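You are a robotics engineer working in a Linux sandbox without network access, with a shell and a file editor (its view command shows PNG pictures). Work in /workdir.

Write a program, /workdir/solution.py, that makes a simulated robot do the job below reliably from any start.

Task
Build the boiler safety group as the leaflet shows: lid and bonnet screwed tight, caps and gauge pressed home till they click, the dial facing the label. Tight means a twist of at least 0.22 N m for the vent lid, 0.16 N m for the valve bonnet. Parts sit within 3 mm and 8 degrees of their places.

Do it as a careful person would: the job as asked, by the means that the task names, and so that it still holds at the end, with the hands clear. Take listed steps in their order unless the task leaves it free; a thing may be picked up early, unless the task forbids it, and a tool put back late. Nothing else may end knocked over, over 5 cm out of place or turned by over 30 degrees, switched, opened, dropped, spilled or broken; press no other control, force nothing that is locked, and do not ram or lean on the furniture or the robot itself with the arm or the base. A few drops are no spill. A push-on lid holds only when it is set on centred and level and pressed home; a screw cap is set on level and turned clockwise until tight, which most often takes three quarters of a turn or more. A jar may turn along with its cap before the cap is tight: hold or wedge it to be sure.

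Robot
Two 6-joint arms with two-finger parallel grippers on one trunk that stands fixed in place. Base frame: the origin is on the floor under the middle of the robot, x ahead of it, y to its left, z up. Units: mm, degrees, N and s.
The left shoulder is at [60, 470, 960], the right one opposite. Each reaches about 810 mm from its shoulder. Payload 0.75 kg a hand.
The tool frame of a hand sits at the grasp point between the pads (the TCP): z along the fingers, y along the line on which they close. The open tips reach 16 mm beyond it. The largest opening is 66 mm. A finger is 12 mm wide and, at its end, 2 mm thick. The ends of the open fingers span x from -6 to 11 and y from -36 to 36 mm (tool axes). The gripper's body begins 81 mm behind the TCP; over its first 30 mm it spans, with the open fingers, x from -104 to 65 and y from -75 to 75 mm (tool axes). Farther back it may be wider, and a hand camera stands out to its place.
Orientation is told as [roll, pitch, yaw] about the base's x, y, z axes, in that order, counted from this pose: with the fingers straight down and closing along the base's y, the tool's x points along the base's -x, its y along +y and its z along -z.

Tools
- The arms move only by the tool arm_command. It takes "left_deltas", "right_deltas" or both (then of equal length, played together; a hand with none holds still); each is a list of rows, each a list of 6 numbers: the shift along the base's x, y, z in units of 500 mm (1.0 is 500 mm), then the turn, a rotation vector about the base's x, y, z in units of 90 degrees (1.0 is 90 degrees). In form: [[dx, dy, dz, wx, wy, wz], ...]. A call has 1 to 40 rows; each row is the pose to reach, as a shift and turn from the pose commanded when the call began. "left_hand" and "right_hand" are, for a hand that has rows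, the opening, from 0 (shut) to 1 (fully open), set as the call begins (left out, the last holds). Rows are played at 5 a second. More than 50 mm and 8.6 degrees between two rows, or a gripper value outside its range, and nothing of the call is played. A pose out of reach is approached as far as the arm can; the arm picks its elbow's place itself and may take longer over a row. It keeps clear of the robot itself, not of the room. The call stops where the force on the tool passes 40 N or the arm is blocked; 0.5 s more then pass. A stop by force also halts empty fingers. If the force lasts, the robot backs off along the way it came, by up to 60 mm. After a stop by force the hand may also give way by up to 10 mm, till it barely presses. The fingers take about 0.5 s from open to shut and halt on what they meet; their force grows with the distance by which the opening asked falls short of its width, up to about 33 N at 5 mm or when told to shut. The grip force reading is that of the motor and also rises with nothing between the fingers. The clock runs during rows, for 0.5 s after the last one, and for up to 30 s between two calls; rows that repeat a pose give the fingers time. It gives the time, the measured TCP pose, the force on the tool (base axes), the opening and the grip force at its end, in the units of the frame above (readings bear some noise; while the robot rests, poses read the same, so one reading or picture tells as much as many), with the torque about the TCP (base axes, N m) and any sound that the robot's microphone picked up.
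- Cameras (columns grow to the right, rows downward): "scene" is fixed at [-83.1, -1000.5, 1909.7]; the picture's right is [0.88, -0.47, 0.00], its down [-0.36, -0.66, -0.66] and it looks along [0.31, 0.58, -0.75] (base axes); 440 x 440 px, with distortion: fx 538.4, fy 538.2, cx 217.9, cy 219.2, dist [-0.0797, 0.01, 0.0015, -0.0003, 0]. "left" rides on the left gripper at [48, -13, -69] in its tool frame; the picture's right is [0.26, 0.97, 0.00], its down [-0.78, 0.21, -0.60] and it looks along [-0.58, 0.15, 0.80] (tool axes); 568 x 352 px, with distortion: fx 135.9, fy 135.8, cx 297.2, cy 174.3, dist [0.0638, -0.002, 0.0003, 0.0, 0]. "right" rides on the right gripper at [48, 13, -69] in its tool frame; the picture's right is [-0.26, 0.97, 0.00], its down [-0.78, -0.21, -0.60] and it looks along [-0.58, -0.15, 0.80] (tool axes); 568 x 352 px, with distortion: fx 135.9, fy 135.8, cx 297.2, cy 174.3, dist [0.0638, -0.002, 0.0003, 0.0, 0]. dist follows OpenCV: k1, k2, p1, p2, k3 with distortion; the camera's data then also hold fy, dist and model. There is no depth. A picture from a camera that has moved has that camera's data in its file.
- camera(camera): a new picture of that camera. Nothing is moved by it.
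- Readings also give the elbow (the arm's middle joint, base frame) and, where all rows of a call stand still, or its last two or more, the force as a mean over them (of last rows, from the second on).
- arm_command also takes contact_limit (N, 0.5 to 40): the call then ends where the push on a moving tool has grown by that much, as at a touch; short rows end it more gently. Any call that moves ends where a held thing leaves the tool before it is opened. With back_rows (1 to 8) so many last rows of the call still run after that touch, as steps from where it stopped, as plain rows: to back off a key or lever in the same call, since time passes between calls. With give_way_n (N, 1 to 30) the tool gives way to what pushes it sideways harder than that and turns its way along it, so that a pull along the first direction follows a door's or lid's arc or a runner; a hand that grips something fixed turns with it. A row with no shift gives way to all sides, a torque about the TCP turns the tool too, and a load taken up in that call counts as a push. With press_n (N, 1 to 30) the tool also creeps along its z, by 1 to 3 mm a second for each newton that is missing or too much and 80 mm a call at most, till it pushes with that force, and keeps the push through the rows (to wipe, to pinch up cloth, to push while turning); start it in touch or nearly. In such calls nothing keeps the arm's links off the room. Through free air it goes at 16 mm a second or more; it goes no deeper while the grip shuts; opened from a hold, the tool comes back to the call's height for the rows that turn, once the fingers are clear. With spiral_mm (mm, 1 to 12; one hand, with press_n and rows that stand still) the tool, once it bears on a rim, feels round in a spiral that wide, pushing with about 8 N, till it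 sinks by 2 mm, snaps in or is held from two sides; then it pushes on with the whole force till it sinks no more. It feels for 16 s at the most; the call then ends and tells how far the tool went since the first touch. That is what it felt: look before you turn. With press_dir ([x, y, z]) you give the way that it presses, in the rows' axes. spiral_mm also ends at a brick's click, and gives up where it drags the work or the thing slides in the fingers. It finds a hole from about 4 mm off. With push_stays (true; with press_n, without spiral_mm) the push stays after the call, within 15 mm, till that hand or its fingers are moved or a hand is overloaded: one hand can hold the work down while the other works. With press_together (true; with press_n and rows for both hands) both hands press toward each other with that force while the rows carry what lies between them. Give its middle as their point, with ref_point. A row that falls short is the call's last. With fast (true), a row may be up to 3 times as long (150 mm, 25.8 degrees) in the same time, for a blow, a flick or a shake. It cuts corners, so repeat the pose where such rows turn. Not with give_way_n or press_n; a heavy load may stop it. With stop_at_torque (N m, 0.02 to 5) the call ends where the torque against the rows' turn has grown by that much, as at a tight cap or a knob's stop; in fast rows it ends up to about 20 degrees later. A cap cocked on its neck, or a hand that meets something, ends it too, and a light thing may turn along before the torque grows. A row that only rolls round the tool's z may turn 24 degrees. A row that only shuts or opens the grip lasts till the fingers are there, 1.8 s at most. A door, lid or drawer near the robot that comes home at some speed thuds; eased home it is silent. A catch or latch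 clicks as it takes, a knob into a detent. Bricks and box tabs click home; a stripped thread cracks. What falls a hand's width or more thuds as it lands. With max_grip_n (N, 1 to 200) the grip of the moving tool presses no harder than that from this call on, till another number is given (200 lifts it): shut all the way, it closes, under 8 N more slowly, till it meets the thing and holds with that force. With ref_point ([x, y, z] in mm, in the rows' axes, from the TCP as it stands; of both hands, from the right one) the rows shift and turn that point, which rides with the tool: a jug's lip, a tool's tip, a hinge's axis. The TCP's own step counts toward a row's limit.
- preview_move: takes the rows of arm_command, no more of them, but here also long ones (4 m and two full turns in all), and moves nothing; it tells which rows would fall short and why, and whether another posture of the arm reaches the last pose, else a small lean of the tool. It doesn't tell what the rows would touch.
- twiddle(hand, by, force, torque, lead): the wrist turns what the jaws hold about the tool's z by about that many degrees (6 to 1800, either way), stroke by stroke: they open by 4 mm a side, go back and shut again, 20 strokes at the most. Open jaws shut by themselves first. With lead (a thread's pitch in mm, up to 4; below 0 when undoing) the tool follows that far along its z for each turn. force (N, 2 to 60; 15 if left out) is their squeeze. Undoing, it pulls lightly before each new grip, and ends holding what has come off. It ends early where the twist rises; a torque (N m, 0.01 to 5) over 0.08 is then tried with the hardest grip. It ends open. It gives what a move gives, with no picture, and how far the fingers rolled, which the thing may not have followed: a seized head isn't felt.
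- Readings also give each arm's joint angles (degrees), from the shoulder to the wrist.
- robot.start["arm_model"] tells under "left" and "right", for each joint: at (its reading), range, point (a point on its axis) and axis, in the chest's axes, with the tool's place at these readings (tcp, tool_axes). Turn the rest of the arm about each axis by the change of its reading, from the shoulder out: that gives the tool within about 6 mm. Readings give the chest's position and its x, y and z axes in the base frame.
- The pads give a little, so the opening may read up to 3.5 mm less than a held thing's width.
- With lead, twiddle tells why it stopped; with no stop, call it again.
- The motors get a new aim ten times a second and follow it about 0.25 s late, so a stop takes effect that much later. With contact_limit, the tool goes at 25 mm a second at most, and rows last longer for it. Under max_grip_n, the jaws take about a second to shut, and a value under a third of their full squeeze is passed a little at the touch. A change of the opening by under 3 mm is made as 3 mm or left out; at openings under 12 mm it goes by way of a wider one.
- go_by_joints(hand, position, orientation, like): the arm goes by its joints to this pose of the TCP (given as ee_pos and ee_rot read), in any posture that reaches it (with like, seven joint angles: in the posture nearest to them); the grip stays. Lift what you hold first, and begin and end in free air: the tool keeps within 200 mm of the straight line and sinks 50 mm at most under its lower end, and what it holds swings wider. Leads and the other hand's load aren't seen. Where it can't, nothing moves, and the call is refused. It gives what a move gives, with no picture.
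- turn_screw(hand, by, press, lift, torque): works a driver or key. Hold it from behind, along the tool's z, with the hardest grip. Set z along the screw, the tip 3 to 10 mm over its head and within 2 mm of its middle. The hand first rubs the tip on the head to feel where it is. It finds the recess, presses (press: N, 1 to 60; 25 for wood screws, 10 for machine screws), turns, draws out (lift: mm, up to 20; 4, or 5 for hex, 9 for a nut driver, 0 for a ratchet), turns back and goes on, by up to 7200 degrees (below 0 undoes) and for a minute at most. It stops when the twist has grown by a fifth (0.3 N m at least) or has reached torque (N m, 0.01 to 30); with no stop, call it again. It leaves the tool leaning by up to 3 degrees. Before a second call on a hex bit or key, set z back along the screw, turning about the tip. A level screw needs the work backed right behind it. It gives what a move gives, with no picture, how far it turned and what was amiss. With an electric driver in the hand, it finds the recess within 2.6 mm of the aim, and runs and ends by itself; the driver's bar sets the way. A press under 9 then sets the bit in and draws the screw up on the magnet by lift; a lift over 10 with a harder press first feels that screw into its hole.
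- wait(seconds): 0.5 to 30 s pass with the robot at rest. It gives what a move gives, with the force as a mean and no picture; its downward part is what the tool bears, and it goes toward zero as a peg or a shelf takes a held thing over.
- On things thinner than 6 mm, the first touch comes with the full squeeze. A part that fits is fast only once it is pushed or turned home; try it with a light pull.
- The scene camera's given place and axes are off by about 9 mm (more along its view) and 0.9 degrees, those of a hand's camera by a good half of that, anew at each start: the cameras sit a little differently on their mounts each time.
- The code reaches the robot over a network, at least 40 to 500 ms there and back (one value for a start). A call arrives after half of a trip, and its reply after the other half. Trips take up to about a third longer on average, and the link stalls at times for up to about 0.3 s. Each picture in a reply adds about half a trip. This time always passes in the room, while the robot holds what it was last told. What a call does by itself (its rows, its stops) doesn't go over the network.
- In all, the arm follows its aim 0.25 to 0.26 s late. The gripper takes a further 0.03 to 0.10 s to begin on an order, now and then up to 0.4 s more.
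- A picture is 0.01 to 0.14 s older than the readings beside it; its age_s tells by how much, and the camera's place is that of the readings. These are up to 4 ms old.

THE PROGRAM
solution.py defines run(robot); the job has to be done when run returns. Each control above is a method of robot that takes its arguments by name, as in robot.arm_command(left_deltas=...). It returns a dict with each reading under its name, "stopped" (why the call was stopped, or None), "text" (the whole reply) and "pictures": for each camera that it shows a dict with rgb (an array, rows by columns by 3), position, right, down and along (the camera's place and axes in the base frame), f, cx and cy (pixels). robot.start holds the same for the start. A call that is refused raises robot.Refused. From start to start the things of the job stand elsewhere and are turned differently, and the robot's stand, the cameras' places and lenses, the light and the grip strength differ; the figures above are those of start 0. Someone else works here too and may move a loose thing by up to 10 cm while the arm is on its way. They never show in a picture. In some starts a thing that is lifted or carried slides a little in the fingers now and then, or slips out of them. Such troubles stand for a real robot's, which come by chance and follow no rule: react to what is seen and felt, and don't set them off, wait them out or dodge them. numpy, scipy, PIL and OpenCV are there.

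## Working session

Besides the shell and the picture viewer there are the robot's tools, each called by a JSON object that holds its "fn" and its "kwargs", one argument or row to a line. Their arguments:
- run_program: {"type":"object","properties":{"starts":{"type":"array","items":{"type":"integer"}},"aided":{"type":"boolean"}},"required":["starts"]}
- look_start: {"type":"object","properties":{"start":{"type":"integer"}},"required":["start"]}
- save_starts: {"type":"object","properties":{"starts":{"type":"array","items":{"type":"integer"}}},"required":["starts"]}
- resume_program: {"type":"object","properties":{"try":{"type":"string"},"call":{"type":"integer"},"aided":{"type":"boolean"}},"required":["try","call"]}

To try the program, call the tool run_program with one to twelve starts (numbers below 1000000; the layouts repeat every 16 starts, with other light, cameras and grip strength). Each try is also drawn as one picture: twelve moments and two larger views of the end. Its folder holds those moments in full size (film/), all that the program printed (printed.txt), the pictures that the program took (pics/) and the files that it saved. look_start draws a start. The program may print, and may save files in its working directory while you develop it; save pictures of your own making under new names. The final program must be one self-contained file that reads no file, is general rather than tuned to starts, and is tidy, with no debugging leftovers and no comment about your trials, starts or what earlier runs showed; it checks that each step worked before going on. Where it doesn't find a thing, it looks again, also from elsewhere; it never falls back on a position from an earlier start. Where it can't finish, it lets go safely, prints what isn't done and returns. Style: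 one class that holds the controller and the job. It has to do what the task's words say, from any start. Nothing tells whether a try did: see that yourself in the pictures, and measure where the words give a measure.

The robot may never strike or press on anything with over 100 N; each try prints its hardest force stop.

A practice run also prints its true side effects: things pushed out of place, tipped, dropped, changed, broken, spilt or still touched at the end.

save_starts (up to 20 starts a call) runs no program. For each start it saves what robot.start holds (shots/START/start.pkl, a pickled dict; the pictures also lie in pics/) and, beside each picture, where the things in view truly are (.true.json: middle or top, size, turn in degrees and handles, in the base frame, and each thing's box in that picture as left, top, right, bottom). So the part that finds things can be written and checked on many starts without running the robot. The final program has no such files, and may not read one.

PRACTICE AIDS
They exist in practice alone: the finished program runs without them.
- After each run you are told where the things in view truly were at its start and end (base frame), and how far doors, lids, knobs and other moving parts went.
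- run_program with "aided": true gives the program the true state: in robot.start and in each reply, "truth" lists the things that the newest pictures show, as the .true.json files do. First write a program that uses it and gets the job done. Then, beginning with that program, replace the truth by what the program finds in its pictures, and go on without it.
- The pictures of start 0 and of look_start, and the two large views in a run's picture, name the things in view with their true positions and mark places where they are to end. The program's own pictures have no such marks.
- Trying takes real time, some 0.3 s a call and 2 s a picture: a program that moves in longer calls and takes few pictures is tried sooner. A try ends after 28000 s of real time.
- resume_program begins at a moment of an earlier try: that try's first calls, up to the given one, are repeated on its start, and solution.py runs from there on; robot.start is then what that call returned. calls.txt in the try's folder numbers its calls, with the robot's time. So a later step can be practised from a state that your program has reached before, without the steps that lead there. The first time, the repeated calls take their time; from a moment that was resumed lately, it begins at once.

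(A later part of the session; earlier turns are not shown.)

```bash
cd /workdir; ls src dev | head -150; wc -l src/*; cat src/n_job.py
```

```text
dev:
G.pkl
L.py
P.pkl
S.pkl
V.pkl
_lib.py
a.out
a1.py
a2.py
a3.py
a4.py
a5.py
a6.py
a7.py
a8.py
a9.py
an.py
b.out
b1.py
b2.py
b208.pkl
b3.py
b4.py
b5.py
b6.py
b7.py
b8.py
b9.py
base.py
c.sh
c1.py
c2.py
c3.py
c4.py
cams.pkl
caps.pkl
d1.py
d10.py
d2.py
d3.py
d4.py
d5.py
d6.py
d7.py
d8.py
d9.py
dbg.py
e1.py
e2.py
e3.py
e_.py
ed.py
edges.py
f1.py
f2.py
f3.py
fastrows.pkl
fing.pkl
fing.py
g1.py
g2.py
g3.py
g4.py
g5.py
g6.py
g7.py
g8.py
g9.py
geo.py
h1.py
kin.py
lid.pkl
m.py
mk.py
mm.py
mounts.pkl
mv.py
mv_035_start160.pkl
mv_035_start161.pkl
mv_035_start162.pkl
mv_035_start164.pkl
mv_035_start165.pkl
mv_035_start167.pkl
mv_035_start172.pkl
mv_035_start174.pkl
o1.txt
o2.txt
pc.py
pl.py
plat.pkl
pm.py
q1.py
q2.py
q3.py
q4.py
rec.py
replay.py
rows.pkl
rp.py
seq.py
sp.py
standp.pkl
standviews.pkl
surv.pkl
t.py
t0.py
t2.py
u1.py
u2.py
u3.py
vis.py
x1.py
x2.py
x3.py
x4.py
xh.py
y1.py
y2.py
y3.py
y4.py
y5.py
y6.py
y7.py
y8.py
y9.py
z1.py
z10.py
z11.py
z12.py
z13.py
z14.py
z15.py
z16.out
z16.py
z17.py
z18.py
z19.py
z2.py
z20.py
z21.py
z22.py
z23.py
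z24.py
z25.py
z26.py
z27.py
z28.py
z29.py
z3.py
   175 src/a_math.py
    70 src/b_shapes.py
   277 src/c_edges.py
   152 src/d_parts.py
   177 src/e_find.py
   392 src/k_robot.py
   142 src/l_find.py
   115 src/m_plan.py
   415 src/n_job.py
     4 src/z_run.py
  1919 total

    # ------------------------------------------------------------------------------------------ handling parts

    @staticmethod
    def way_out(tool):
        """The steepest way up that runs along the pads."""
        return unit(Z - tool[2, 1] * tool[:3, 1])

    def lift(self, arm):
        """Lifts a part that was just gripped. One near the bench's edge is drawn in over the board, as far as there
        is room for it and the hand."""
        part, tool = arm.load, rise(30) @ self.tool(arm)
        inward = np.arange(0, max(self.INNER_LINE - middle_of(part)[0], 1), 5)
        tools = pose(inward[:, None] * (X + .5 * Z)) @ tool
        points = np.vstack([carry(part.grip, part.hull), finger_points(part.width), hand_points(arm.sign)])
        room = headroom(self.obstacles(part)[2], carry(tools, points)[:, :, None])
        free = np.all(room >= np.minimum(room[0], 5), 1) & (joint_room(self.joints_at(arm, tools)) > 0)
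        path = np.vstack([self.line(arm, self.tool(arm), tool), self.joints_near(arm, tools)[np.cumprod(free) > 0]])
        self.follow(arm, self.paced(arm, path, 10, 5))

    def take(self, part, move):
        """Grips a part as planned, after a last look at it, and lifts it. For a part that lies flat, the fingertips
        go down onto the board."""
        arm, part.pose = move.arm, move.start
        goal = part.pose @ invert(move.grip)
        away = self.way_out(goal)
        self.make_way(arm)
        self.travel(arm, pose(40 * away) @ goal, opening=self.opened(move.width), max_grip_n=part.squeeze)
        view = self.look(arm)
        score = self.refine(part, [view])
        self.note('take', part, arm.side, 'w', move.width, 'cost %.0f' % move.cost, 'lean %.0f' % angle_between(goal[:3, 2], -Z), move.final, 'score %.2f' % score, gap(part.pose, move.start)[:3], views=[view])
        if score < .17:
            raise Trouble(f'the {part.name} is no longer where it was')
        goal = part.pose @ invert(move.grip)
        self.failed_grips.append(goal)
        if not self.slide(arm, pose(6 * away) @ goal, step=10, contact_limit=20):
            raise Trouble(f'the hand met something on its way to the {part.name}')
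        self.steer(arm, pose(6 * away) @ goal, 0 * Z, 1, 3)
        self.steer(arm, goal, 0 * Z, 1.3, 3)
        if np.linalg.norm(gap(goal, self.tool(arm))[:3]) > 7:
            raise Trouble(f'the hand does not get down to the {part.name}')
        if carry(part.pose, part.hull)[:, 2].max() < carry(goal, finger_points(move.width))[:, 2].min() + 3:
            self.slide(arm, rise(-4) @ goal, step=3, free=False)
        before = self.tool(arm)
        self.set_fingers(arm, 0, rows=6)
        self.note('shut', part, gap(before, goal)[:3], gap(self.tool(arm), before)[:3], arm.opening)
        if not -5 < arm.opening - move.width < 3:
            self.set_fingers(arm, self.opened(move.width))
            raise Trouble(f'the fingers missed the {part.name}')
        tool, held = self.tool(arm), invert(move.grip)
        grip = invert(tool) @ part.pose @ held
        grip = nudge(grip, np.r_[-grip[1, 3] * Y, swing(grip[:3, 1], Y)])
        arm.load, part.grip, part.width, part.last_rest = part, grip @ move.grip, move.width, part.pose
        self.failed_grips.pop()
        self.lift(arm)

    def both_views(self, arm):
        return [self.look(eye) for eye in (arm, self.watcher) if eye]

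    def check_load(self, arm):
        """Measures how the part sits in the fingers, and tells how well it shows. It is taken to have slid only if
        that fits clearly better."""
        views, part = self.both_views(arm), arm.load
        tool, world, fits = self.tool(arm), self.world(), []
        start = part.pose
        for shift, angle, radii in ((1, 2, (3, 2, 2)), (5, 12, (12, 8, 6, 4, 3, 2, 2))):
            part.pose = start
            spread = hinged(variance([shift, .5, shift], [.7, angle, .7]), tool[:3, :3], start[:3, 3] - tool[:3, 3])
            fits.append(fit_body(part, views, world, spread, radii))
        fit = fits[int(fits[1].support > fits[0].support + .1)]
        part.pose, part.grip = fit.pose, invert(tool) @ fit.pose
        self.note('load', part, *[(gap(invert(tool) @ f.pose, invert(tool) @ start)[[0, 1, 2, 4]], round(f.support, 2), f.count) for f in fits], views=views)
        return fit.support

    def foot(self, arm):
        """Where the held part's lower end is, seen from the stand."""
        return (invert(self.stand.pose) @ self.tool(arm) @ arm.load.grip)[:3, 3]

    def let_go(self, arm):
        part, tool = arm.load, self.tool(arm)
        part.pose, part.grip, arm.load = tool @ part.grip, None, None
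        self.set_fingers(arm, self.opened(part.width), rows=3)
        if arm.opening < self.opened(part.width) - 5:
            self.set_fingers(arm, arm.opening, rows=1)
            self.slide(arm, rise(10) @ tool, step=3)
            self.set_fingers(arm, self.opened(part.width), rows=3)
        self.slide(arm, pose(45 * self.way_out(tool)) @ tool, step=12)

    def set_down(self, arm, frame):
        """Leaves the held part on the board."""
        part = arm.load
        self.travel(arm, rise(25) @ frame @ invert(part.grip))
        part.last_rest = frame
        self.check_load(arm)
        self.slide(arm, rise(7) @ frame @ invert(part.grip), step=8)
        self.slide(arm, rise(-4) @ frame @ invert(part.grip), step=3, free=False)
        self.let_go(arm)
        part.pose = pose(np.r_[part.pose[:2, 3], frame[2, 3]], frame[:3, :3])

    def reach_round(self, arm, tool, opening):
        """Brings the open fingers down round something on the stand."""
        self.make_way(arm)
        self.travel(arm, rise(40) @ tool, opening=opening, max_grip_n=200)
        self.look(arm)
        if not self.slide(arm, tool, step=10, contact_limit=20):
            raise Trouble('the hand met something on the stand')

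    def shift_stand(self, place):
        """Takes the stand by the gauge's socket and slides it over the board. The arm yields, so it aims beyond."""
        azimuth, lean = mesh(range(0, 360, 10), range(0, 50, 5)).T
        tools, maps = self.on_arc(carry(self.stand.pose, SOCKET + 69 * Z), azimuth, lean), self.obstacles(None)
        cost = np.array([self.rate(arm, tools, np.full(len(tools), 30), maps) for arm in self.arms])
        if not np.isfinite(cost.min()):
            raise Trouble('neither hand can get at the stand')
        arm, tool = self.arms[cost.min(1).argmin()], tools[cost.min(0).argmin()]
        self.reach_round(arm, tool, self.opened(30))
        self.steer(arm, tool, 0 * Z, 1, 3)
        self.set_fingers(arm, 0, rows=6)
        before = self.tool(arm)
        goal, lead = pose((place - self.stand.pose[:3, 3]) * [1, 1, 0]) @ before, np.zeros(3)
        for _ in range(6):
            self.slide(arm, pose(lead) @ goal, step=3, free=False)
            miss = gap(goal, self.tool(arm))[:3] * [1, 1, 0]
            self.note('shifting', None, lead, miss, arm.force.round())
            if np.linalg.norm(miss) < 3:
                break
            lead = np.clip(lead + .8 * miss, -30, 30)
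        self.follow(arm, arm.joints[None], free=False)
        self.stand.pose = pose(gap(self.tool(arm), before)[:3] * [1, 1, 0]) @ self.stand.pose
        self.note('shifted', None, place, self.stand.pose[:3, 3], arm.opening, arm.force.round(), cost.min())
        self.stand_pushed = True
        self.set_fingers(arm, self.opened(30), rows=3)
        self.slide(arm, rise(70) @ self.tool(arm), step=12)
        self.look(arm)

    def upright(self, arm, place, yaw):
        """The tool pose that has the held part upright at a place on the stand."""
        return self.stand.pose @ pose(place) @ spin(2, yaw) @ invert(arm.load.grip)

    def wiggle_down(self, arm, place, yaw):
        """Lowers a ring in small circles over a rim at that place, so that no side of it stays on the rim."""
        share = np.linspace(0, 1, 33)[:, None]
        places = place + 1.5 * spin(2, 4 * 360 * share[:, 0])[:, :3, 0] + (2 - 8 * share) * Z
        self.follow(arm, self.joints_near(arm, self.upright(arm, places, yaw)), hold=0, free=False)
        self.note('wiggled', arm.load, self.foot(arm) - place, arm.force.round())

    def lower(self, arm, step, place, yaw, height, feel):
        """Lowers the held part from above a place. If it catches, it may feel round for the hole; if it then
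        sinks beside the site, it is lifted again. Returns whether its foot came down to about that height."""
        if step.part.solids[0].bore:
            self.wiggle_down(arm, place + step.mouth * Z, yaw)
        enough = min(height + (10 if step.rest == step.home else 3), step.mouth - 3)
        low = min(height - 2 * (height == step.rest), step.mouth - 7)
        for level in np.linspace(step.mouth - 7, low, int(np.ceil((step.mouth - 7 - low) / 11)) + 1):
            self.slide(arm, self.upright(arm, place + level * Z, yaw), step=3, free=False)
            self.note('lower', arm.load, level, self.foot(arm) - step.site, arm.force.round())
            if self.foot(arm)[2] > max(level + 4.5, enough):
                break
        if feel and self.foot(arm)[2] > enough:
            self.send(arm, np.tile(arm.joints + arm.play, (3, 1)), press_n=5, press_dir=[0, 0, -1], spiral_mm=5)
            self.note('spiral', arm.load, self.foot(arm) - step.site, arm.force.round())
            foot = self.foot(arm) - step.site
            if np.hypot(*foot[:2]) > 9:
                self.slide(arm, rise(step.mouth + 5 - foot[2]) @ self.tool(arm), step=6)
            elif foot[2] < height - 1 and height > step.rest:
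                self.slide(arm, rise(height - foot[2]) @ self.tool(arm), step=3)
        return self.foot(arm)[2] < enough

    def release_height(self, arm, step, yaw, strict):
        """The height at which the fingers have room to open, as the part now sits in them."""
        heights = self.release_heights(step)
        tools = self.upright(arm, step.site + (heights[:, None] + 1) * Z, yaw)
        cost = self.rate(arm, tools, np.full(len(tools), arm.load.width), self.obstacles(arm.load)) + .25 * heights
        if strict and not np.isfinite(cost.min()):
            raise Trouble(f'the {arm.load.name} has slid in the fingers')
        return heights[::-1][cost[::-1].argmin()]

    def insert(self, arm, step, end):
        """Carries the held part to its site and lowers it into place, measuring it anew before each try."""
        part, planned, yaw = arm.load, arm.load.grip, heading((invert(self.stand.pose) @ end)[:3, 0])
        above = step.site + (step.mouth + 5) * Z
        self.travel(arm, self.upright(arm, above + 20 * Z, yaw))
        self.watch(arm, carry(self.stand.pose, above + 5 * Z))
        self.check_load(arm)
        step.reached, part.last_rest = True, self.stand.pose @ pose(step.site + step.rest * Z) @ spin(2, yaw)
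        for count, aside in enumerate(PECKS):
            self.slide(arm, self.upright(arm, above + 3 * Z, yaw), step=6)
            self.check_load(arm)
            slid = abs(gap(part.grip, planned))
            height = self.release_height(arm, step, yaw, slid[3:].max() > 8 or slid[:3].max() > 6)
            self.steer(arm, self.upright(arm, above + aside, yaw), part.grip[:3, 3], .7)
            self.note('aimed', arm.load, self.foot(arm) - step.site, height)
            if self.lower(arm, step, step.site + aside, yaw, height, feel=count > 0 and part.name not in PLIANT):
                return
            self.stand_pushed = True
        raise Trouble(f'the {part.name} does not go in')

    def push_down(self, arm, force, **options):
        """Pushes straight down from where the tool is."""
        joints = self.joints_near(arm, rise(-1) @ self.tool(arm))
        self.follow(arm, joints[None], hold=4, free=False, push=force, **options)

    def press_home(self, arm, clicks):
        """Pushes harder and harder till one click more than the given number has been heard."""
        for force in (6, 10, 14, 18, 23, 28, 34):
            if self.clicks > clicks:
                break
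            self.push_down(arm, force)
            self.note('press', arm.load, force, self.foot(arm), arm.force.round(), self.clicks - clicks)
        self.follow(arm, arm.joints[None], free=False)
        self.stand_pushed = True
        return self.clicks > clicks

    def is_seated(self, step, views, height):
        """Fits a part on the stand to the pictures, and tells whether it sits at its site with its foot that low."""
        part, seat, fits = step.part, pose(step.site + height * Z), []
        part.seat, before = None, part.pose
        for lift in (0, 4, 8, 12):
            part.pose = self.stand.pose @ rise(lift) @ seat
            fits.append(fit_body(part, views, self.world(), variance([.7, .7, 3], [2.5, 2.5, 5]), (4, 3, 2, 2)))
        fit = max(fits, key=lambda fit: fit.support)
        part.pose, miss = fit.pose, gap(invert(self.stand.pose) @ fit.pose, seat)
        self.note('seat', part, *[(f.pose[2, 3].round(1), round(f.support, 2), f.count) for f in fits], miss, views=views)
        if fit.support < .25:
            part.pose = before
        elif np.hypot(*miss[:2]) < 4 and miss[2] < 2.8 and np.linalg.norm(miss[3:]) < 7:
            part.seat = seat
        return part.seat is not None

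    def inspect(self, step):
        """Pictures of a site from two sides."""
        place = carry(self.stand.pose, step.site + (step.home + step.part.height - 10) * Z)
        return [self.look_at(self.nearest_arm(place), place, 150, turned, 50) for turned in (-40, 40)]

    # ------------------------------------------------------------------------------------------------ screwing

    @staticmethod
    def on_arc(place, azimuth, lean):
        return aim(place, azimuth, lean) @ pose((-2.4, 0, -6))

    def widest_arc(self, part, place, width):
        """The arm, the lean and the azimuths between which a cap can be turned farthest in one stroke."""
        maps, arcs = self.obstacles(part), []
        for arm in self.arms:
            azimuths = self.outward(arm, place) + np.arange(150, -151, -5.)
            for lean in range(0, 50, 5):
                cost = self.rate(arm, self.on_arc(place, azimuths, lean), np.full(len(azimuths), width), maps)
                for count in range(8, 30, 3):
                    costs = np.lib.stride_tricks.sliding_window_view(cost, count).mean(1)
                    arcs.append((5 * count - .5 * lean - 6 * costs.min(), arm, lean, azimuths[costs.argmin():][:count]))
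        worth, *best = max(arcs, key=lambda arc: arc[0])
        if not np.isfinite(worth):
            raise Trouble(f'no hand has room to turn the {part.name}')
        return best

    def stroke(self, arm, place, azimuths, lean, **options):
        """Moves the tool round a place. Returns whether it came through."""
        path = self.joints_near(arm, self.on_arc(carry(self.stand.pose, place), azimuths, lean))
        return self.follow(arm, self.paced(arm, path, 20, 6), **options)

    def tighten(self, arm, place, azimuths, lean, twist):
        """Turns in small steps till the twist is well past what is asked, or the fingers slide under more than that."""
        felt = []
        for azimuth in azimuths[1:10, None]:
            self.stroke(arm, place, azimuth, lean, free=False)
            felt.append(arm.twist)
            if arm.twist > 2 * twist + .1:
                break
        self.note('tighten', None, felt)
        return max(felt) > 2 * twist + .1 or np.median(felt[-4:]) > twist + .12

    def screw(self, step):
        """Turns a cap clockwise, stroke by stroke, till it is tight."""
        part, (height, width) = step.part, step.part.waist
        place, opening, stiff = step.site + (step.home + height + 2) * Z, width + 16, False
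        arm, lean, azimuths = self.widest_arc(part, carry(self.stand.pose, place), width)

        def start():
            return self.on_arc(carry(self.stand.pose, place), azimuths[0], lean)
        self.reach_round(arm, start(), opening)
        for _ in range(8 + 300 // len(azimuths)):
            self.steer(arm, start(), np.array([2.4, 0, 6]), 1, 2)
            self.set_fingers(arm, 0, rows=4)
            if not -5 < arm.opening - width < 3:
                raise Trouble(f'the fingers missed the {part.name}')
            before, tight = self.tool(arm), False
            if stiff:
                stiff, tight = False, self.tighten(arm, place, azimuths, lean, step.twist)
            else:
                stiff = not self.stroke(arm, place, azimuths[1:], lean, free=False, stop_at_torque=.2)
            turned = -gap(self.tool(arm), before)[5]
            step.turned += turned
            self.note('stroke', part, arm.side, lean, turned, step.turned, arm.twist, arm.force.round(), stiff, tight)
            self.set_fingers(arm, opening)
            if tight:
                self.slide(arm, rise(40) @ self.tool(arm), step=12)
                self.stand_pushed = True
                return
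            self.stroke(arm, place + 2 * Z, azimuths[azimuths >= min(azimuths[0] - turned, azimuths[0])][::-1], lean)
        raise Trouble(f'the {part.name} does not get tight')

    # ------------------------------------------------------------------------------------------------- the job

    @staticmethod
    def release_heights(step):
        """The heights at which a part may be let go. One that only lies there may drop the last bit."""
        return np.arange(step.rest, step.mouth - 5, 4)[:5 if step.rest == step.home else 1]

    def goals(self, step):
        """The poses in which a part may be let go at its site."""
        height, yaw = mesh(self.release_heights(step), np.arange(0, 360 if step.part.round else 1, 10)).T
        return self.stand.pose @ pose(step.site + height[:, None] * Z) @ spin(2, yaw)

    def fetch(self, step):
        """Gets a part into a hand, in a grip that suits its site, by way of stopovers if need be."""
        for _ in range(5):
            self.find(step.part)
            if not np.isfinite(self.access(step.part)):
                self.shift_stand(self.best_stand_place(step.part))
                continue
            move = self.plan(step.part, self.goals(step))
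            self.take(step.part, move)
            if move.final:
                return move
            if move.end[2, 3] > step.home:
                self.insert(move.arm, step, move.end)
                self.let_go(move.arm)
            else:
                self.set_down(move.arm, move.end)
        raise Trouble(f'the {step.part.name} can not be turned the right way')

    def set_on(self, step):
        """Sets a part on its site, presses it home if it is a push fit, and gives pictures of it."""
        move = self.fetch(step)
        clicks = self.clicks
        self.insert(move.arm, step, move.end)
        step.clicked = step.pushed and self.press_home(move.arm, clicks)
        self.let_go(move.arm)
        if step.pushed and not step.clicked:
            raise Trouble(f'the {step.part.name} did not click')
        return self.both_views(move.arm) if self.watcher else self.inspect(step)

    def fit(self, step):
        """Does one step of the leaflet, or what is left of it."""
        name, height = step.part.name, step.rest if step.twist else step.home
        placed = step.clicked if step.pushed else step.reached
        if not (placed and self.is_seated(step, self.inspect(step), height)):
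            if not self.is_seated(step, self.set_on(step), height):
                raise Trouble(f'the {name} does not sit right')
        if step.twist:
            self.screw(step)
            if not self.is_seated(step, self.inspect(step), step.home):
                raise Trouble(f'the {name} is not screwed down')
        step.done = True

    def put_away(self, arm):
        """Leaves the held part on a free patch of the board."""
        part = arm.load
        held = spin(2, np.arange(0, 360, 20.)) @ pose(axes=(self.tool(arm) @ part.grip)[:3, :3])
        proper = np.concatenate([self.equivalents(part, frame) for frame in self.stopovers(part) if frame[2, 3] < 40])
        poses = np.concatenate([proper] + [self.resting(part, place, held) for place in self.free_patches(part)])
        maps, widths = self.obstacles(part), np.full(len(poses), part.width)
        for drop in range(0, 40, 4):
            cost = self.rate(arm, rise(drop) @ poses @ invert(part.grip), widths, maps)
            cost[len(proper):] += 100
            if np.isfinite(cost.min()):
                break
        self.set_down(arm, rise(drop) @ poses[-1 - cost[::-1].argmin()])
        next(step for step in self.steps if step.part is part).reached = False

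    def free_hands(self):
        """Empties both hands after a trouble and takes them clear of the work. A part that has slipped out is first
        looked for where it was last taken or brought."""
        self.stand_pushed = True
        for arm in self.arms:
            tool = self.tool(arm)
            if arm.load and arm.opening < 2.5:
                part, arm.load = arm.load, None
                part.pose, part.grip = part.last_rest, None
            if not arm.load:
                self.set_fingers(arm, arm.opening + 10)
            if tool[2, 3] < 180:
                self.slide(arm, rise(30) @ tool, step=10)
        for arm in self.arms:
            if arm.load:
                self.make_way(arm)
                self.put_away(arm)

    def attempt(self, work, tries):
        """Tries a piece of work till it succeeds, freeing the hands after each trouble or failed computation."""
        for count in range(tries):
            try:
                if count:
                    self.free_hands()
                work()
                return True
            except (Trouble, ValueError) as trouble:
                print(f'Trouble: {trouble}.')
                self.note('TROUBLE', None, str(trouble))
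        return False

    def finish(self):
        self.free_hands()
        for arm in self.arms:
            self.park(arm)

    def build(self):
        if self.attempt(self.find_bearings, 2):
            self.spot(self.parts.values(), self.views)
            for step in self.steps:
                if not self.attempt(lambda: self.fit(step), 10):
                    break
        self.attempt(self.finish, 3)
        left = [step.part.name for step in self.steps if not step.done]
        print('Not fitted: ' + ', '.join(left) + '.' if left else 'The safety group is built.')
```

```bash
cd /workdir; cat src/m_plan.py
```

```text
    # ------------------------------------------------------------------------------------------------ planning

    def obstacles(self, but):
        """Height maps of everything but a part, widened by three margins."""
        top = heights([BOARD, NEIGHBOURS, self.platform()] + self.others(but))
        return [widened(top, margin) for margin in (2, 6, 10)]

    def rate(self, arm, tools, widths, maps):
        """How awkward it is to open the fingers at each tool pose and rise from it; infinite where it can't be."""
        cost = np.full(len(tools), np.inf)
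        fit = np.flatnonzero((tools[:, 2, 2] < -np.cos(np.radians(61))) & (abs(tools[:, 2, 1]) < .6))
        for lift in (25, 0):
            joints = self.joints_at(arm, rise(lift) @ tools[fit]) if len(fit) else np.zeros((0, 6))
            fit, joints = fit[joint_room(joints) > 1], joints[joint_room(joints) > 1]
        for share in np.array_split(np.arange(len(fit)), len(fit) // 2000 + 1):
            q, tool, width = joints[share], tools[fit[share]], widths[fit[share]]
            fingers = carry(tool, np.hstack([finger_points(self.opened(width)), finger_points(width, 0)]))
            tight, loose = headroom(maps[0], fingers), headroom(maps[1], fingers)
            near, far = (headroom(top, carry(tool, hand_points(arm.sign))) for top in maps[1:])
            lean = np.degrees(np.arctan2(-tool[:, 2, 0], -tool[:, 2, 2]))
            cost[fit[share]] = (np.where((tight > .7) & (near > 4), 0, np.inf) + 4 * (loose < .7)
                                + np.maximum(4 - tight, 0) + .25 * np.clip(20 - far, 0, 60)
                                + .1 * np.maximum(11 - joint_room(q), 0) ** 2 + .2 * np.maximum(40 - q[:, 4], 0)
                                + .1 * np.maximum(65 - q[:, 2], 0) + ((lean - 12) / 20) ** 2 + 30 * abs(tool[:, 2, 1]))
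        for failed in self.failed_grips:
            cost[fit] += 12 * np.all(abs(tools[fit] - failed) < [.25, .25, .25, 15], axis=(1, 2))
        return cost

    @staticmethod
    def opened(width):
        return np.minimum(width + 13, MAX_OPENING)

    @staticmethod
    def equivalents(part, frame):
        """The poses that look the same as the given one."""
        if not part.round:
            return frame[None]
        level = heading(frame[2, :2]) if abs(frame[2, 2]) < .99 else 0
        return frame @ spin(2, level + np.arange(0, 360, 10.))

    def options(self, grips, poses, maps):
        """For each arm and grip, the cost of the best of the given part poses, and which one that is. The lower
        a pose, the better."""
        tools = (poses[:, None] @ invert(grips.pose)).reshape(-1, 4, 4)
        cost = np.array([self.rate(arm, tools, np.tile(grips.width, len(poses)), maps) for arm in self.arms])
        cost = cost.reshape(2, len(poses), -1) + .25 * (poses[:, 2, 3:] - poses[:, 2, 3].min())
        return cost.min(1), cost.argmin(1)

    def free_patches(self, part):
        """For each arm, a place on the board with room for a part."""
        top = heights([BOARD] + self.others(part))
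        room = cv2.distanceTransform(np.uint8(abs(top) < .1), cv2.DIST_L2, 3) * MAP_STEP
        for arm in self.arms:
            places = mesh(np.arange(-80, 100, 10), arm.sign * np.arange(150, 340, 10), [0])
            free = room[tuple(((places[:, :2] - MAP_CORNER) / MAP_STEP).astype(int).T)]
            reach = np.linalg.norm(places - self.shoulder(arm), axis=1)
            yield places[np.argmax(np.minimum(free, part.size + 40) - .1 * abs(reach - 480))]

    @staticmethod
    def resting(part, place, turned):
        """The poses in which a part, turned in one of the given ways, rests on the board."""
        turned = turned @ rise(-part.height / 2)
        return list(pose(place - carry(turned[0], part.hull)[:, 2].min() * Z) @ turned)

    def stopovers(self, part):
        """Poses in which a part can be left for a new grip: on free patches of the board, or in its socket."""
        frames, yaws = [], spin(2, np.arange(0, 360, 30.))
        for place in self.free_patches(part):
            for tilt in part.tilts[:2] if part.round else (np.copysign(90, -part.pose[2, 0] - .3),):
                frames += self.resting(part, place, yaws[:None if tilt else 1] @ spin(1, tilt))
        return frames + ([] if part.round else list(self.stand.pose @ pose(SOCKET + 62 * Z) @ yaws))

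    def access(self, part):
        """The cost of the best way to pick a part up."""
        cost, _ = self.options(part.grips, self.equivalents(part, part.pose), self.obstacles(part))
        return (cost + part.grips.cost).min()

    def best_stand_place(self, part):
        """Where to slide the stand, within what is allowed, so that a hand gets at a part behind it."""
        home, found = self.stand.pose, []
        loose = widened(heights([body for body in self.others(part)[1:] if body.seat is None] + [part]), 2)
        plate = mesh(np.linspace(-55, 55, 23), np.linspace(-120, 120, 49), [1])
        for place in self.STAND_SHIFT * spin(2, np.arange(0, 360, 30.))[:, :3, 0]:
            self.stand.pose = pose(place, home[:3, :3])
            if headroom(loose, carry(self.stand.pose, plate)) > 0:
                found.append((self.access(part), place))
        self.stand.pose = home
        cost, place = min(found, key=lambda pair: pair[0], default=(np.inf, None))
        if not np.isfinite(cost):
            raise Trouble(f'neither hand can get at the {part.name}')
        return place

    def plan(self, part, goals):
        """The next move of a part: to one of the goal poses if any grip allows it, else to a stopover on the way."""
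        maps, here = self.obstacles(part), self.equivalents(part, part.pose)
        start, first = self.options(part.grips, here, maps)
        usable = np.isfinite(start.min(0))
        grips, first, start = subset(part.grips, usable), first[:, usable], (start + part.grips.cost)[:, usable]
        stops, worth = [goals], np.zeros(1)
        rated = [self.options(grips, goals, maps)]
        if (start + rated[0][0]).min() > 45:
            stops += [self.equivalents(part, frame) for frame in self.stopovers(part)]
            rated += [self.options(grips, poses, maps) for poses in stops[1:]]
            usual = subset(part.grips, part.grips.cost < 12)
            cost = np.array([self.options(usual, poses, maps)[0] for poses in stops])
            for _ in range(4):
                onward = (cost + worth[:, None, None]).min(0) + usual.cost
                worth = np.r_[0, 25 + (cost[1:] + onward).min((1, 2))]
        total = start + np.array([cost for cost, _ in rated]) + worth[:, None, None]
        stop, k, g = np.unravel_index(total.argmin(), total.shape)
        if not np.isfinite(total.min()):
            raise Trouble(f'neither hand can take the {part.name} where it has to go')
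        return Item(arm=self.arms[k], grip=grips.pose[g], width=grips.width[g], start=here[first[k, g]],
                    end=stops[stop][rated[stop][1][k, g]], final=stop == 0, cost=total.min())
```

```bash
cd /workdir; cat src/d_parts.py; cat dev/L.py; cat dev/z30.py; cat dev/ed.py; cat dev/e1.py | head -40
```

```text
# ----------------------------------------------------------------------------------------------------- parts

# Places on the pads (in the tool frame) that may meet a part, and how much each is disliked.
PAD_SPOTS = np.array([[2.4, 0, 0, 0], [2.4, 0, 6, .7], [2.4, 0, 10.5, 2], [2.4, 0, 14, 5], [5.5, 0, 14.3, 6],
                      [-.7, 0, 14.3, 6]])


def touches(solid, points):
    """Which sets of points reach into a solid."""
    local = abs(carry(invert(solid.pose), points))
    if solid.round:
        local[..., :2] = np.hypot(local[..., :1], local[..., 1:2])
    return np.all(local < solid.half, -1).any(-1)


def grips_on(holds, solids):
    """Every pose of a part in the tool frame. A hold is a frame whose y is the closing line, a width and a cost."""
    pitch, spot = mesh(np.arange(-180, 180, 5), range(len(PAD_SPOTS))).T
    spots, rows = PAD_SPOTS[spot.astype(int)], []
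    for frame, width, cost in holds:
        tools = frame @ aim(0 * Z, 0, pitch) @ pose(-spots[:, :3])
        fingers = carry(tools, finger_points(width + 5, -40))
        free = ~np.any([touches(solid, fingers) for solid in solids], 0)
        rows.append((invert(tools[free]), np.full(free.sum(), width), cost + spots[free, 3]))
    poses, widths, costs = map(np.concatenate, zip(*rows))
    return Item(pose=poses, width=widths, cost=costs)


def corners(solid):
    """Points that span a solid."""
    ring = spin(2, np.arange(0, 360, 30.))[:, :3, 0] if solid.round else mesh([-1, 1], [-1, 1], [0])
    return carry(solid.pose, np.vstack([ring - Z, ring + Z]) * solid.half)


def make_parts():
    """The kit's parts. Each has its origin in the middle of its lower end and its axis along z. Its area is that of
    its main colours from above, and its tilts are those at which it comes to rest."""
    def part(name, height, area, tilts, holds, solids, squeeze=200, round=True):
        hull = np.vstack([corners(solid) for solid in solids])
        return Item(name=name, height=height, area=area, tilts=tilts, solids=solids, hull=hull, round=round,
                    size=np.linalg.norm(hull - height / 2 * Z, axis=1).max(), squeeze=squeeze,
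                    grips=grips_on(holds, solids), waist=(holds[0][0][2, 3], holds[0][1]),
                    colours={solid.material for solid in solids[:2]},
                    pose=None, grip=None, seat=None, last_rest=None, looks=0)

    def across(height, width, cost=0):
        return rise(height), width, cost

    def end_to_end(height):
        return rise(height / 2) @ spin(0, 90), height, 15
    return [
        part('float', 48, 1200, (0, 90), [across(23, 33.2), across(41, 11.6, 1)],
             [disc('white', 16.6, 1, 28), disc('white', 15.5, 0, 29.5), disc('white', 5.8, 29, 47),
              disc('white', 4.5, 29, 48)]),
        part('fibre washer', 3, 550, (0,), [across(1.8, 50), across(4.2, 50, 10)],
             [disc('fibre', 25, 0, 3, bore=21.4)], squeeze=8),
        part('vent lid', 32, 2000, (0, 90, 154), [across(13, 50.2)],
             [disc('brass', 25.1, 0, 20.7), disc('brass', 23.5, 0, 22.3), disc('brass', 4.5, 19, 31),
              disc('brass', 3.5, 19, 32)]),
        part('vent cap', 15, 280, (0, 90), [across(8.5, 16.4)], [disc('black', 8.2, 0, 13.5), disc('black', 7, 0, 15)]),
        part('valve spindle', 60, 450, (0, 97), [across(48, 6)],
             [disc('brass', 10, 2, 4.8), disc('brass', 3, 4, 59.6), disc('black', 9.8, 0, 2)]),
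        part('spring', 34, 450, (0, 90), [across(24, 14.6)], [disc('steel', 7.3, 1, 33)]),
        part('spring collar', 9, 300, (0, 90), [across(5, 18.8)], [disc('brass', 9.4, 0, 9)]),
        part('valve bonnet', 52, 1600, (0, 93),
             [across(30, 34.6), across(19, 34.6, 3), across(37, 34.6, 3), across(7, 37.4, 8), across(47, 14, 14),
              end_to_end(52)],
             [disc('black', 18.7, 0, 13.5), disc('black', 17.3, 13, 41.6), disc('black', 7, 40, 52)]),
        part('valve cap', 18, 800, (0, 90), [across(10, 30.2)], [disc('red', 15.1, 0, 16.3), disc('red', 13.5, 0, 18)]),
        part('pressure gauge', 73, 1900, (0, 90, -90),
             [(pose((aside, 0, 48)) @ spin(0, roll + flip), 49.6, (roll / 20) ** 2 + 3 * abs(aside))
              for aside in (0, -5, 5) for roll in range(-70, 71, 10) for flip in (0, 180)]
             + [(rise(48) @ spin(2, side), 23.6, 0) for side in (-90, 90)]
             + [(rise(6.5) @ spin(2, roll), 10, 25) for roll in range(0, 360, 15)],
             [disc('black', 24.8, -9, 9, 48 * Z, 0), disc('white', 24.3, -12.05, -11, 48 * Z, 0, exact=False),
              disc('black', 22.4, 0, 11.6, 48 * Z, 0), disc('steel', 25, -12, -9, 48 * Z, 0),
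              block('brass', (-6.2, -6.2, 13.3), (6.2, 6.2, 25)), disc('brass', 5, .5, 13.3)], round=False)]


# The leaflet's order: each part's site, and the height of its foot at the mouth, when set on and when home.
STEPS = (('float', VENT, 100.5, 60, 60),
         ('fibre washer', VENT, 100.5, 88, 88),
         ('vent lid', VENT, 100.5, 95, 91),
         ('vent cap', VENT, 123, 116, 114),
         ('valve spindle', VALVE, 90, 66, 66),
         ('spring', VALVE, 126, 72, 72),
         ('spring collar', VALVE, 126, 106, 106),
         ('valve bonnet', VALVE, 126, 83, 78),
         ('valve cap', VALVE, 130, 122.5, 120.7),
         ('pressure gauge', SOCKET, 72, 62, 59))
TWISTS = {'vent lid': .22, 'valve bonnet': .16}
CAPS = ('vent cap', 'valve cap')
PUSH_FITS = CAPS + ('pressure gauge',)
# Parts that would cock in the fingers if they were rubbed over a rim, and where a part is aimed on each try.
PLIANT = ('fibre washer', 'valve spindle', 'spring', 'spring collar')
PECKS = np.array([[0, 0, 0], [0, 0, 0], [0, 0, 0], [1, 0, 0], [-1, 0, 0], [0, 1, 0], [0, -1, 0],
                  [1.2, 1.2, 0], [-1.2, -1.2, 0], [1.2, -1.2, 0], [-1.2, 1.2, 0]])


# ------------------------------------------------------------------------------------------- room for the hand

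MAP_CORNER, MAP_SHAPE, MAP_STEP = np.array([-430., -680]), (430, 680), 2.
# What the hands keep clear of: the things beside the board and, in the base frame, the robot's own platform.
NEIGHBOURS = Item(pose=np.eye(4), solids=[block('room', (100, 478, 0), (215, 680, 62))])
PLATFORM = block('room', (-200, -900, 0), (190, 900, 845))


def heights(bodies):
    """A map of the highest point above each place, with the leaflet as a slope behind the board."""
    places = MAP_CORNER + MAP_STEP * mesh(*map(np.arange, MAP_SHAPE)).reshape(*MAP_SHAPE, 2)
    top = np.float32(np.where(abs(places[..., 1] - 40) < 310, np.clip((places[..., 0] - 225) / .36, -60, 260), -60))
    for body in bodies:
        for solid in body.solids:
            frame = body.pose @ solid.pose
            reach = abs(frame[:2, :3]) @ solid.half
            low, high = np.maximum((frame[:2, 3] + [-reach, reach] - MAP_CORNER) // MAP_STEP, 0).astype(int)
            window = np.s_[low[0]:high[0] + 2, low[1]:high[1] + 2]
            starts = np.insert(places[window], 2, 400, -1)
            if starts.size:
                depth = cast([Item(pose=body.pose, solids=[solid])], starts, -Z)[0]
                top[window] = np.maximum(top[window], 400 - depth.reshape(starts.shape[:2]))
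    return top


def widened(top, margin):
    size = 2 * round(margin / MAP_STEP) + 1
    return cv2.dilate(top, cv2.getStructuringElement(cv2.MORPH_ELLIPSE, (size, size)))


def headroom(top, points):
    """How far the lowest of each set of points lies above the map."""
    cells = np.clip(np.rint((points[..., :2] - MAP_CORNER) / MAP_STEP).astype(int), 0, np.subtract(MAP_SHAPE, 1))
    return (points[..., 2] - top[cells[..., 0], cells[..., 1]]).min(-1)


def finger_points(opening, reach=-60):
    """Points on both fingers, up to the given z of the tool, for each of several openings."""
    z, share_x, share_y, side = mesh([z for z in (16, 11, 5, -2, -10, -18, -27, -37, -48, -60) if z >= reach],
                                     [0, .33, .67, 1], [0, 1], [-1, 1]).T
    back, front, inner, outer = (np.interp(-z, -FINGER[:, 0], column) for column in FINGER.T[1:])
    points = np.c_[back + share_x * (front - back), side * (inner + share_y * (outer - inner)), z]
    return points + np.multiply.outer(np.asarray(opening) / 2, side[:, None] * Y)


def hand_points(sign):
    """Points on the rail, the camera, its housing and the wrist."""
    return np.vstack([mesh([-25, 4, 33], np.linspace(-76, 76, 11), [-81, -111]),
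                      mesh([44, 68], np.array([-2, -26]) * sign, [-68, -92]),
                      mesh([-112, -92, -71, -50], [-28, -9, 9, 28], [-92, -118, -145]),
                      mesh([-40, 40], [-30, 0, 30], [-130, -160, -190, -220, -245])])


import mk,pickle,glob,json,sys,time,os
open('/workdir/dev/_lib.py','w').write(mk.source())
from _lib import *
import _lib
sys.path.append('/workdir')
from tools_montage import montage
np.set_printoptions(precision=2,suppress=True,linewidth=200)
def oldviews():
    V=[]
    for c in pickle.load(open('cams.pkl','rb')):
        o=np.r_[c['S'][:2],732]; hid=c['hide'].astype(np.uint8); hid[:3]=hid[-3:]=1; hid[:,:3]=hid[:,-3:]=1
        V.append(Item(rgb=c['rgb'].astype(np.float32),balance=board_colour(log_colour(cv2.blur(c['rgb'],(3,3))),np.array([5.1,.01,-.29])),q=c['q'],camera=pose(c['t']-o,c['R']),focal=np.array([c['f'],c['fy']]),centre=np.array([c['cx'],c['cy']]),distortion=np.array(c['dist'],float),hidden=hid,side=c['h'],run=c['run'],truth=c['truth'],origin=o,w=c['w'],mount=pose(c['tm'],c['Rm']),read=pose(c['tp'],c['tR'])))
    return V
def crop(v,P,half,n=260,pts=None,w=None,gamma=1):
    P=np.array(P,float); e=v.camera[:3,3]; z=unit(P-e); x=unit(np.cross(z,Z)); y=np.cross(z,x); D=np.linalg.norm(P-e)
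    g=np.linspace(-half,half,n); im=sample(np.ascontiguousarray(v.rgb).astype(np.uint8),project(v,P+g[None,:,None]*x+g[:,None,None]*y),cv2.INTER_CUBIC,0)[...,::-1].copy()
    if gamma!=1: im=(255*(im/255.)**gamma).astype(np.uint8)
    if pts is not None:
        r=pts-e; u=np.c_[r@x,r@y]/(r@z)[:,None]*D
        for i,a in enumerate((u+half)/(2*half)*(n-1)):
            if abs(a).max()<5000: cv2.circle(im,tuple(np.round(a*8).astype(int)),8,(255,0,255) if w is None or w[i]>.3 else (255,255,0),-1,cv2.LINE_AA,3)
    return im
def full(v,pts=None,scale=2,w=None):
    im=cv2.resize(v.rgb[...,::-1].astype(np.uint8),None,fx=scale,fy=scale,interpolation=cv2.INTER_CUBIC)
    if pts is not None and len(pts):
        for i,u in enumerate(project(v,pts)):
            if abs(u).max()<3000: cv2.circle(im,tuple(np.round(((u+.5)*scale-.5)*8).astype(int)),7,(255,0,255) if w is None or w[i]>.3 else (255,255,0),-1,cv2.LINE_AA,3)
    return cv2.rotate(im,cv2.ROTATE_180)
def text(im,s,y=14): cv2.putText(im,s,(3,y),0,.45,(0,0,0),3); cv2.putText(im,s,(3,y),0,.45,(255,255,255),1); return im
exec(open('/workdir/dev/rec.py').read().replace("_pk.load(","_U("),globals())
class _Un(pickle.Unpickler):
    def find_class(s,m,n): return globals()[n] if m in('__main__','<run_path>','solution') else super().find_class(m,n)
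def _U(f): return _Un(f).load()
class Dummy:
    class Refused(Exception): pass
    def __init__(s): s.truth={}
def state(path):
    return load_state(SafetyGroupBuilder,Dummy(),'/workdir/runs/'+path+'.pkl')
def tmid(b,name):
    T=b.robot.truth; return np.array(T[name]['centre'])-[*T['safety group stand']['centre'][:2],732]
def surveyed(s):
    b=state(f'02{6 if s in (2,3,7,11,12) else 2}_start{s}/s1'); b.stand=Item(**vars(STAND)); b.parts={p.name:p for p in make_parts()}; b.views=[]
    for n,f in pickle.load(open('/workdir/dev/surv.pkl','rb'))[s].items(): b.parts[n].pose=f
    return b

def noted(run):
    f=open(f'/workdir/runs/{run}/views.pkl','rb'); out=[]
    while 1:
        try: d=Item(**_U(f))
        except EOFError: return out
        for v in d.views:
            v.rgb=cv2.imdecode(v.rgb,1); v.hidden=cv2.imdecode(v.hidden,0)
        out.append(d)
def scene(d):
    P={p.name:p for p in make_parts()}
    for n,f in d.poses.items(): P[n].pose=f
    st=Item(**dict(vars(STAND),pose=d.stand))
    for v in d.views:
        v.rgb=v.rgb.astype(np.float32); v.arm=Item(rays=sight_lines(v,mesh(np.arange(.5,352,2),np.arange(.5,568,2))[:,::-1].copy()))
        ex=cast([BOARD,st],v.camera[:3,3],v.arm.rays[::7]@v.camera[:3,:3].T)[1]; bd=(ex==MATERIAL['wood'])&(v.hidden[::2,::2].ravel()[::7]==0)
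        if bd.sum()>80: v.balance=board_colour(log_colour(cv2.blur(v.rgb,(3,3))[::2,::2].reshape(-1,3)[::7][bd]))
    return P[d.name],[BOARD,st]+[p for p in P.values() if p.pose is not None]
def tc(d,name=None):
    k=d.truth['safety group kit board']['centre']; return np.array(d.truth[name or d.name]['centre'])-[k[0]-30,k[1],732]
def save(ims,n=5,name='a'):
    ims=list(ims)+[ims[0]*0]*(-len(ims)%n); cv2.imwrite(f'/workdir/v/{name}.png',np.vstack([np.hstack(ims[i:i+n]) for i in range(0,len(ims),n)]))

from q2 import truth
def synth(s):
    r=Dummy(); r.start=pickle.load(open(f'/workdir/shots/{s}/start.pkl','rb')); b=SafetyGroupBuilder(r); T=truth(s); k=T['safety group stand']['centre']; b.layout=np.array([k[0],k[1],732,0.])
    for n,p in b.parts.items():
        if n not in T: continue
        t=T[n]; f=spin(2,t['yaw']-90)@spin(1,t['tilt']) if t['tilt'] else spin(2,t['yaw']+90)
        if t['tilt'] and not p.round: f=f@spin(2,180)
        S=pickle.load(open('/workdir/dev/surv.pkl','rb')).get(s,{}).get(n)
        if t['tilt'] and p.round and S is not None: f=pose(0*Z,S[:3,:3])
        h=carry(f,p.hull); p.pose=pose(np.array(t['centre'])-[k[0],k[1],732]-(h.max(0)+h.min(0))/2)@f
    return b

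class PicRobot(Dummy):
    def __init__(s,run):
        s.truth={}; s.files={int(f.split('/')[-1].split('_')[0]):f for f in glob.glob(f'/workdir/runs/{run}/pics/*.json') if '/000_' not in f}
        s.start=dict(pickle.load(open('/workdir/shots/2/start.pkl','rb')))
    def pic(s,n):
        f=s.files[n]; j=json.load(open(f)); j['rgb']=cv2.imread(f[:-4]+'png')[...,::-1].copy(); return j
    def camera(s,camera): return {'pictures':{camera:s.pic(s.next)}}
def shot(b,n,opening=66,how='look'):
    r=b.robot; r.next=n; arm=b.arms['right' in r.files[n]]; arm.opening=opening
    q=joints_for(pose(-SHOULDERS[arm.side])@b.read_camera(r.pic(n))@invert(arm.drawn_mount))
    if abs(q-arm.joints).max()>8: arm.offset=np.zeros(6)
    return getattr(b,how)(arm)
def rebuild(run,sx,sy):
    r=PicRobot(run); b=SafetyGroupBuilder(r); b.layout=b.rough_layout=np.array([sx,sy,732,0.]); ns=sorted(r.files)
    for arm,own in zip(b.arms,(ns[:9],ns[9:18])):
        views=[]
        for k,n in enumerate(own):
            v=shot(b,n,how='snap'); b.locate(v); views.append(v)
            if 0<k<4: arm.mount=camera_mount(views,arm.drawn_mount); b.calibrate()
        arm.joints=np.array([-8.*arm.sign,-15,112,0,80,0])
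    b.note=lambda *a,**k:None
    return b
def seat(b,count):
    for s in b.steps[:count]: s.part.seat=pose(s.site+s.home*Z)
    b.world()
from L import *
b=rebuild('058_start224',473,-30); seat(b,2); g=b.parts['vent lid']; ims=[]
for ns in ((202,203),(205,206),(214,215),(225,226)):
    V=[shot(b,ns[0],49),shot(b,ns[1])]; tool=b.tool(b.arms[0]); best=[]
    for dx in (-4,0,4):
      for dz in (-4,0,4):
        g.pose=pose(tool[:3,3]+[dx+3,3,dz-18]); f=fit_body(g,V,b.world(),variance(4,8),(12,8,6,4,3,2,2)); best.append((f.support,f.pose))
    s,g.pose=max(best,key=lambda p:p[0]); print(ns,round(s,2),'foot',g.pose[:3,3]-VENT,'axis',g.pose[:3,2],'tool',tool[:3,3]-VENT,tool[:3,2],'waist in tool',carry(invert(tool)@g.pose,13*Z))
    ims+=[text(crop(v,[0,75,110],50,380,contour(v,g,b.world(),2).point),str(n)) for v,n in zip(V,ns)]
V=b.coloured([shot(b,n) for n in (254,256,258)]); g.pose=None; found=[]
for s,g.pose in candidates(V,g,b.others(g))[:4]:
    sc=b.refine(g,V); found.append((sc,g.pose)); print(round(s,2),round(sc,2),middle_of(g),g.pose[:3,2],lowest_of(g))
g.pose=max(found,key=lambda p:p[0])[1]; print('access',b.access(g))
ims+=[crop(v,middle_of(g),50,380,contour(v,g,b.world(),2).point) for v in V]
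save(ims,4); pickle.dump(g.pose,open('lid.pkl','wb'))
import os
os.chdir('/workdir/src')
def sub(f,a,b):
    s=open(f).read(); assert a in s,(f,a); open(f,'w').write(s.replace(a,b))
def between(f,a,z,b):
    s=open(f).read(); i=s.index(a); j=s.index(z,i) if z else len(s); open(f,'w').write(s[:i]+b+s[j:])
from ed import *
between('n_job.py','''        if len(tools):
            room = headroom''','''        path = np.vstack([self.line(arm, self.tool(arm), tool)''','''        room = headroom(self.obstacles(part)[2], carry(tools, points)[:, :, None])
        free = np.all(room >= np.minimum(room[0], 5), 1) & (joint_room(self.joints_at(arm, tools)) > 0)
        path = np.vstack([self.line(arm, self.tool(arm), tool), self.joints_near(arm, tools)[np.cumprod(free) > 0]])
XXX''')
between('n_job.py','XXX','        self.follow(arm, self.paced(arm, path, 10, 5))','')
sub('n_job.py','''inward = np.arange(0, self.INNER_LINE - middle_of(part)[0], 5)''','''inward = np.arange(0, max(self.INNER_LINE - middle_of(part)[0], 1), 5)''')
sub('l_find.py','''                               for frame in row] for row in frames])
''','''                               for frame in row] for row in frames]) + .04 * (rests[:, 2, 2] > .99)
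''')
```

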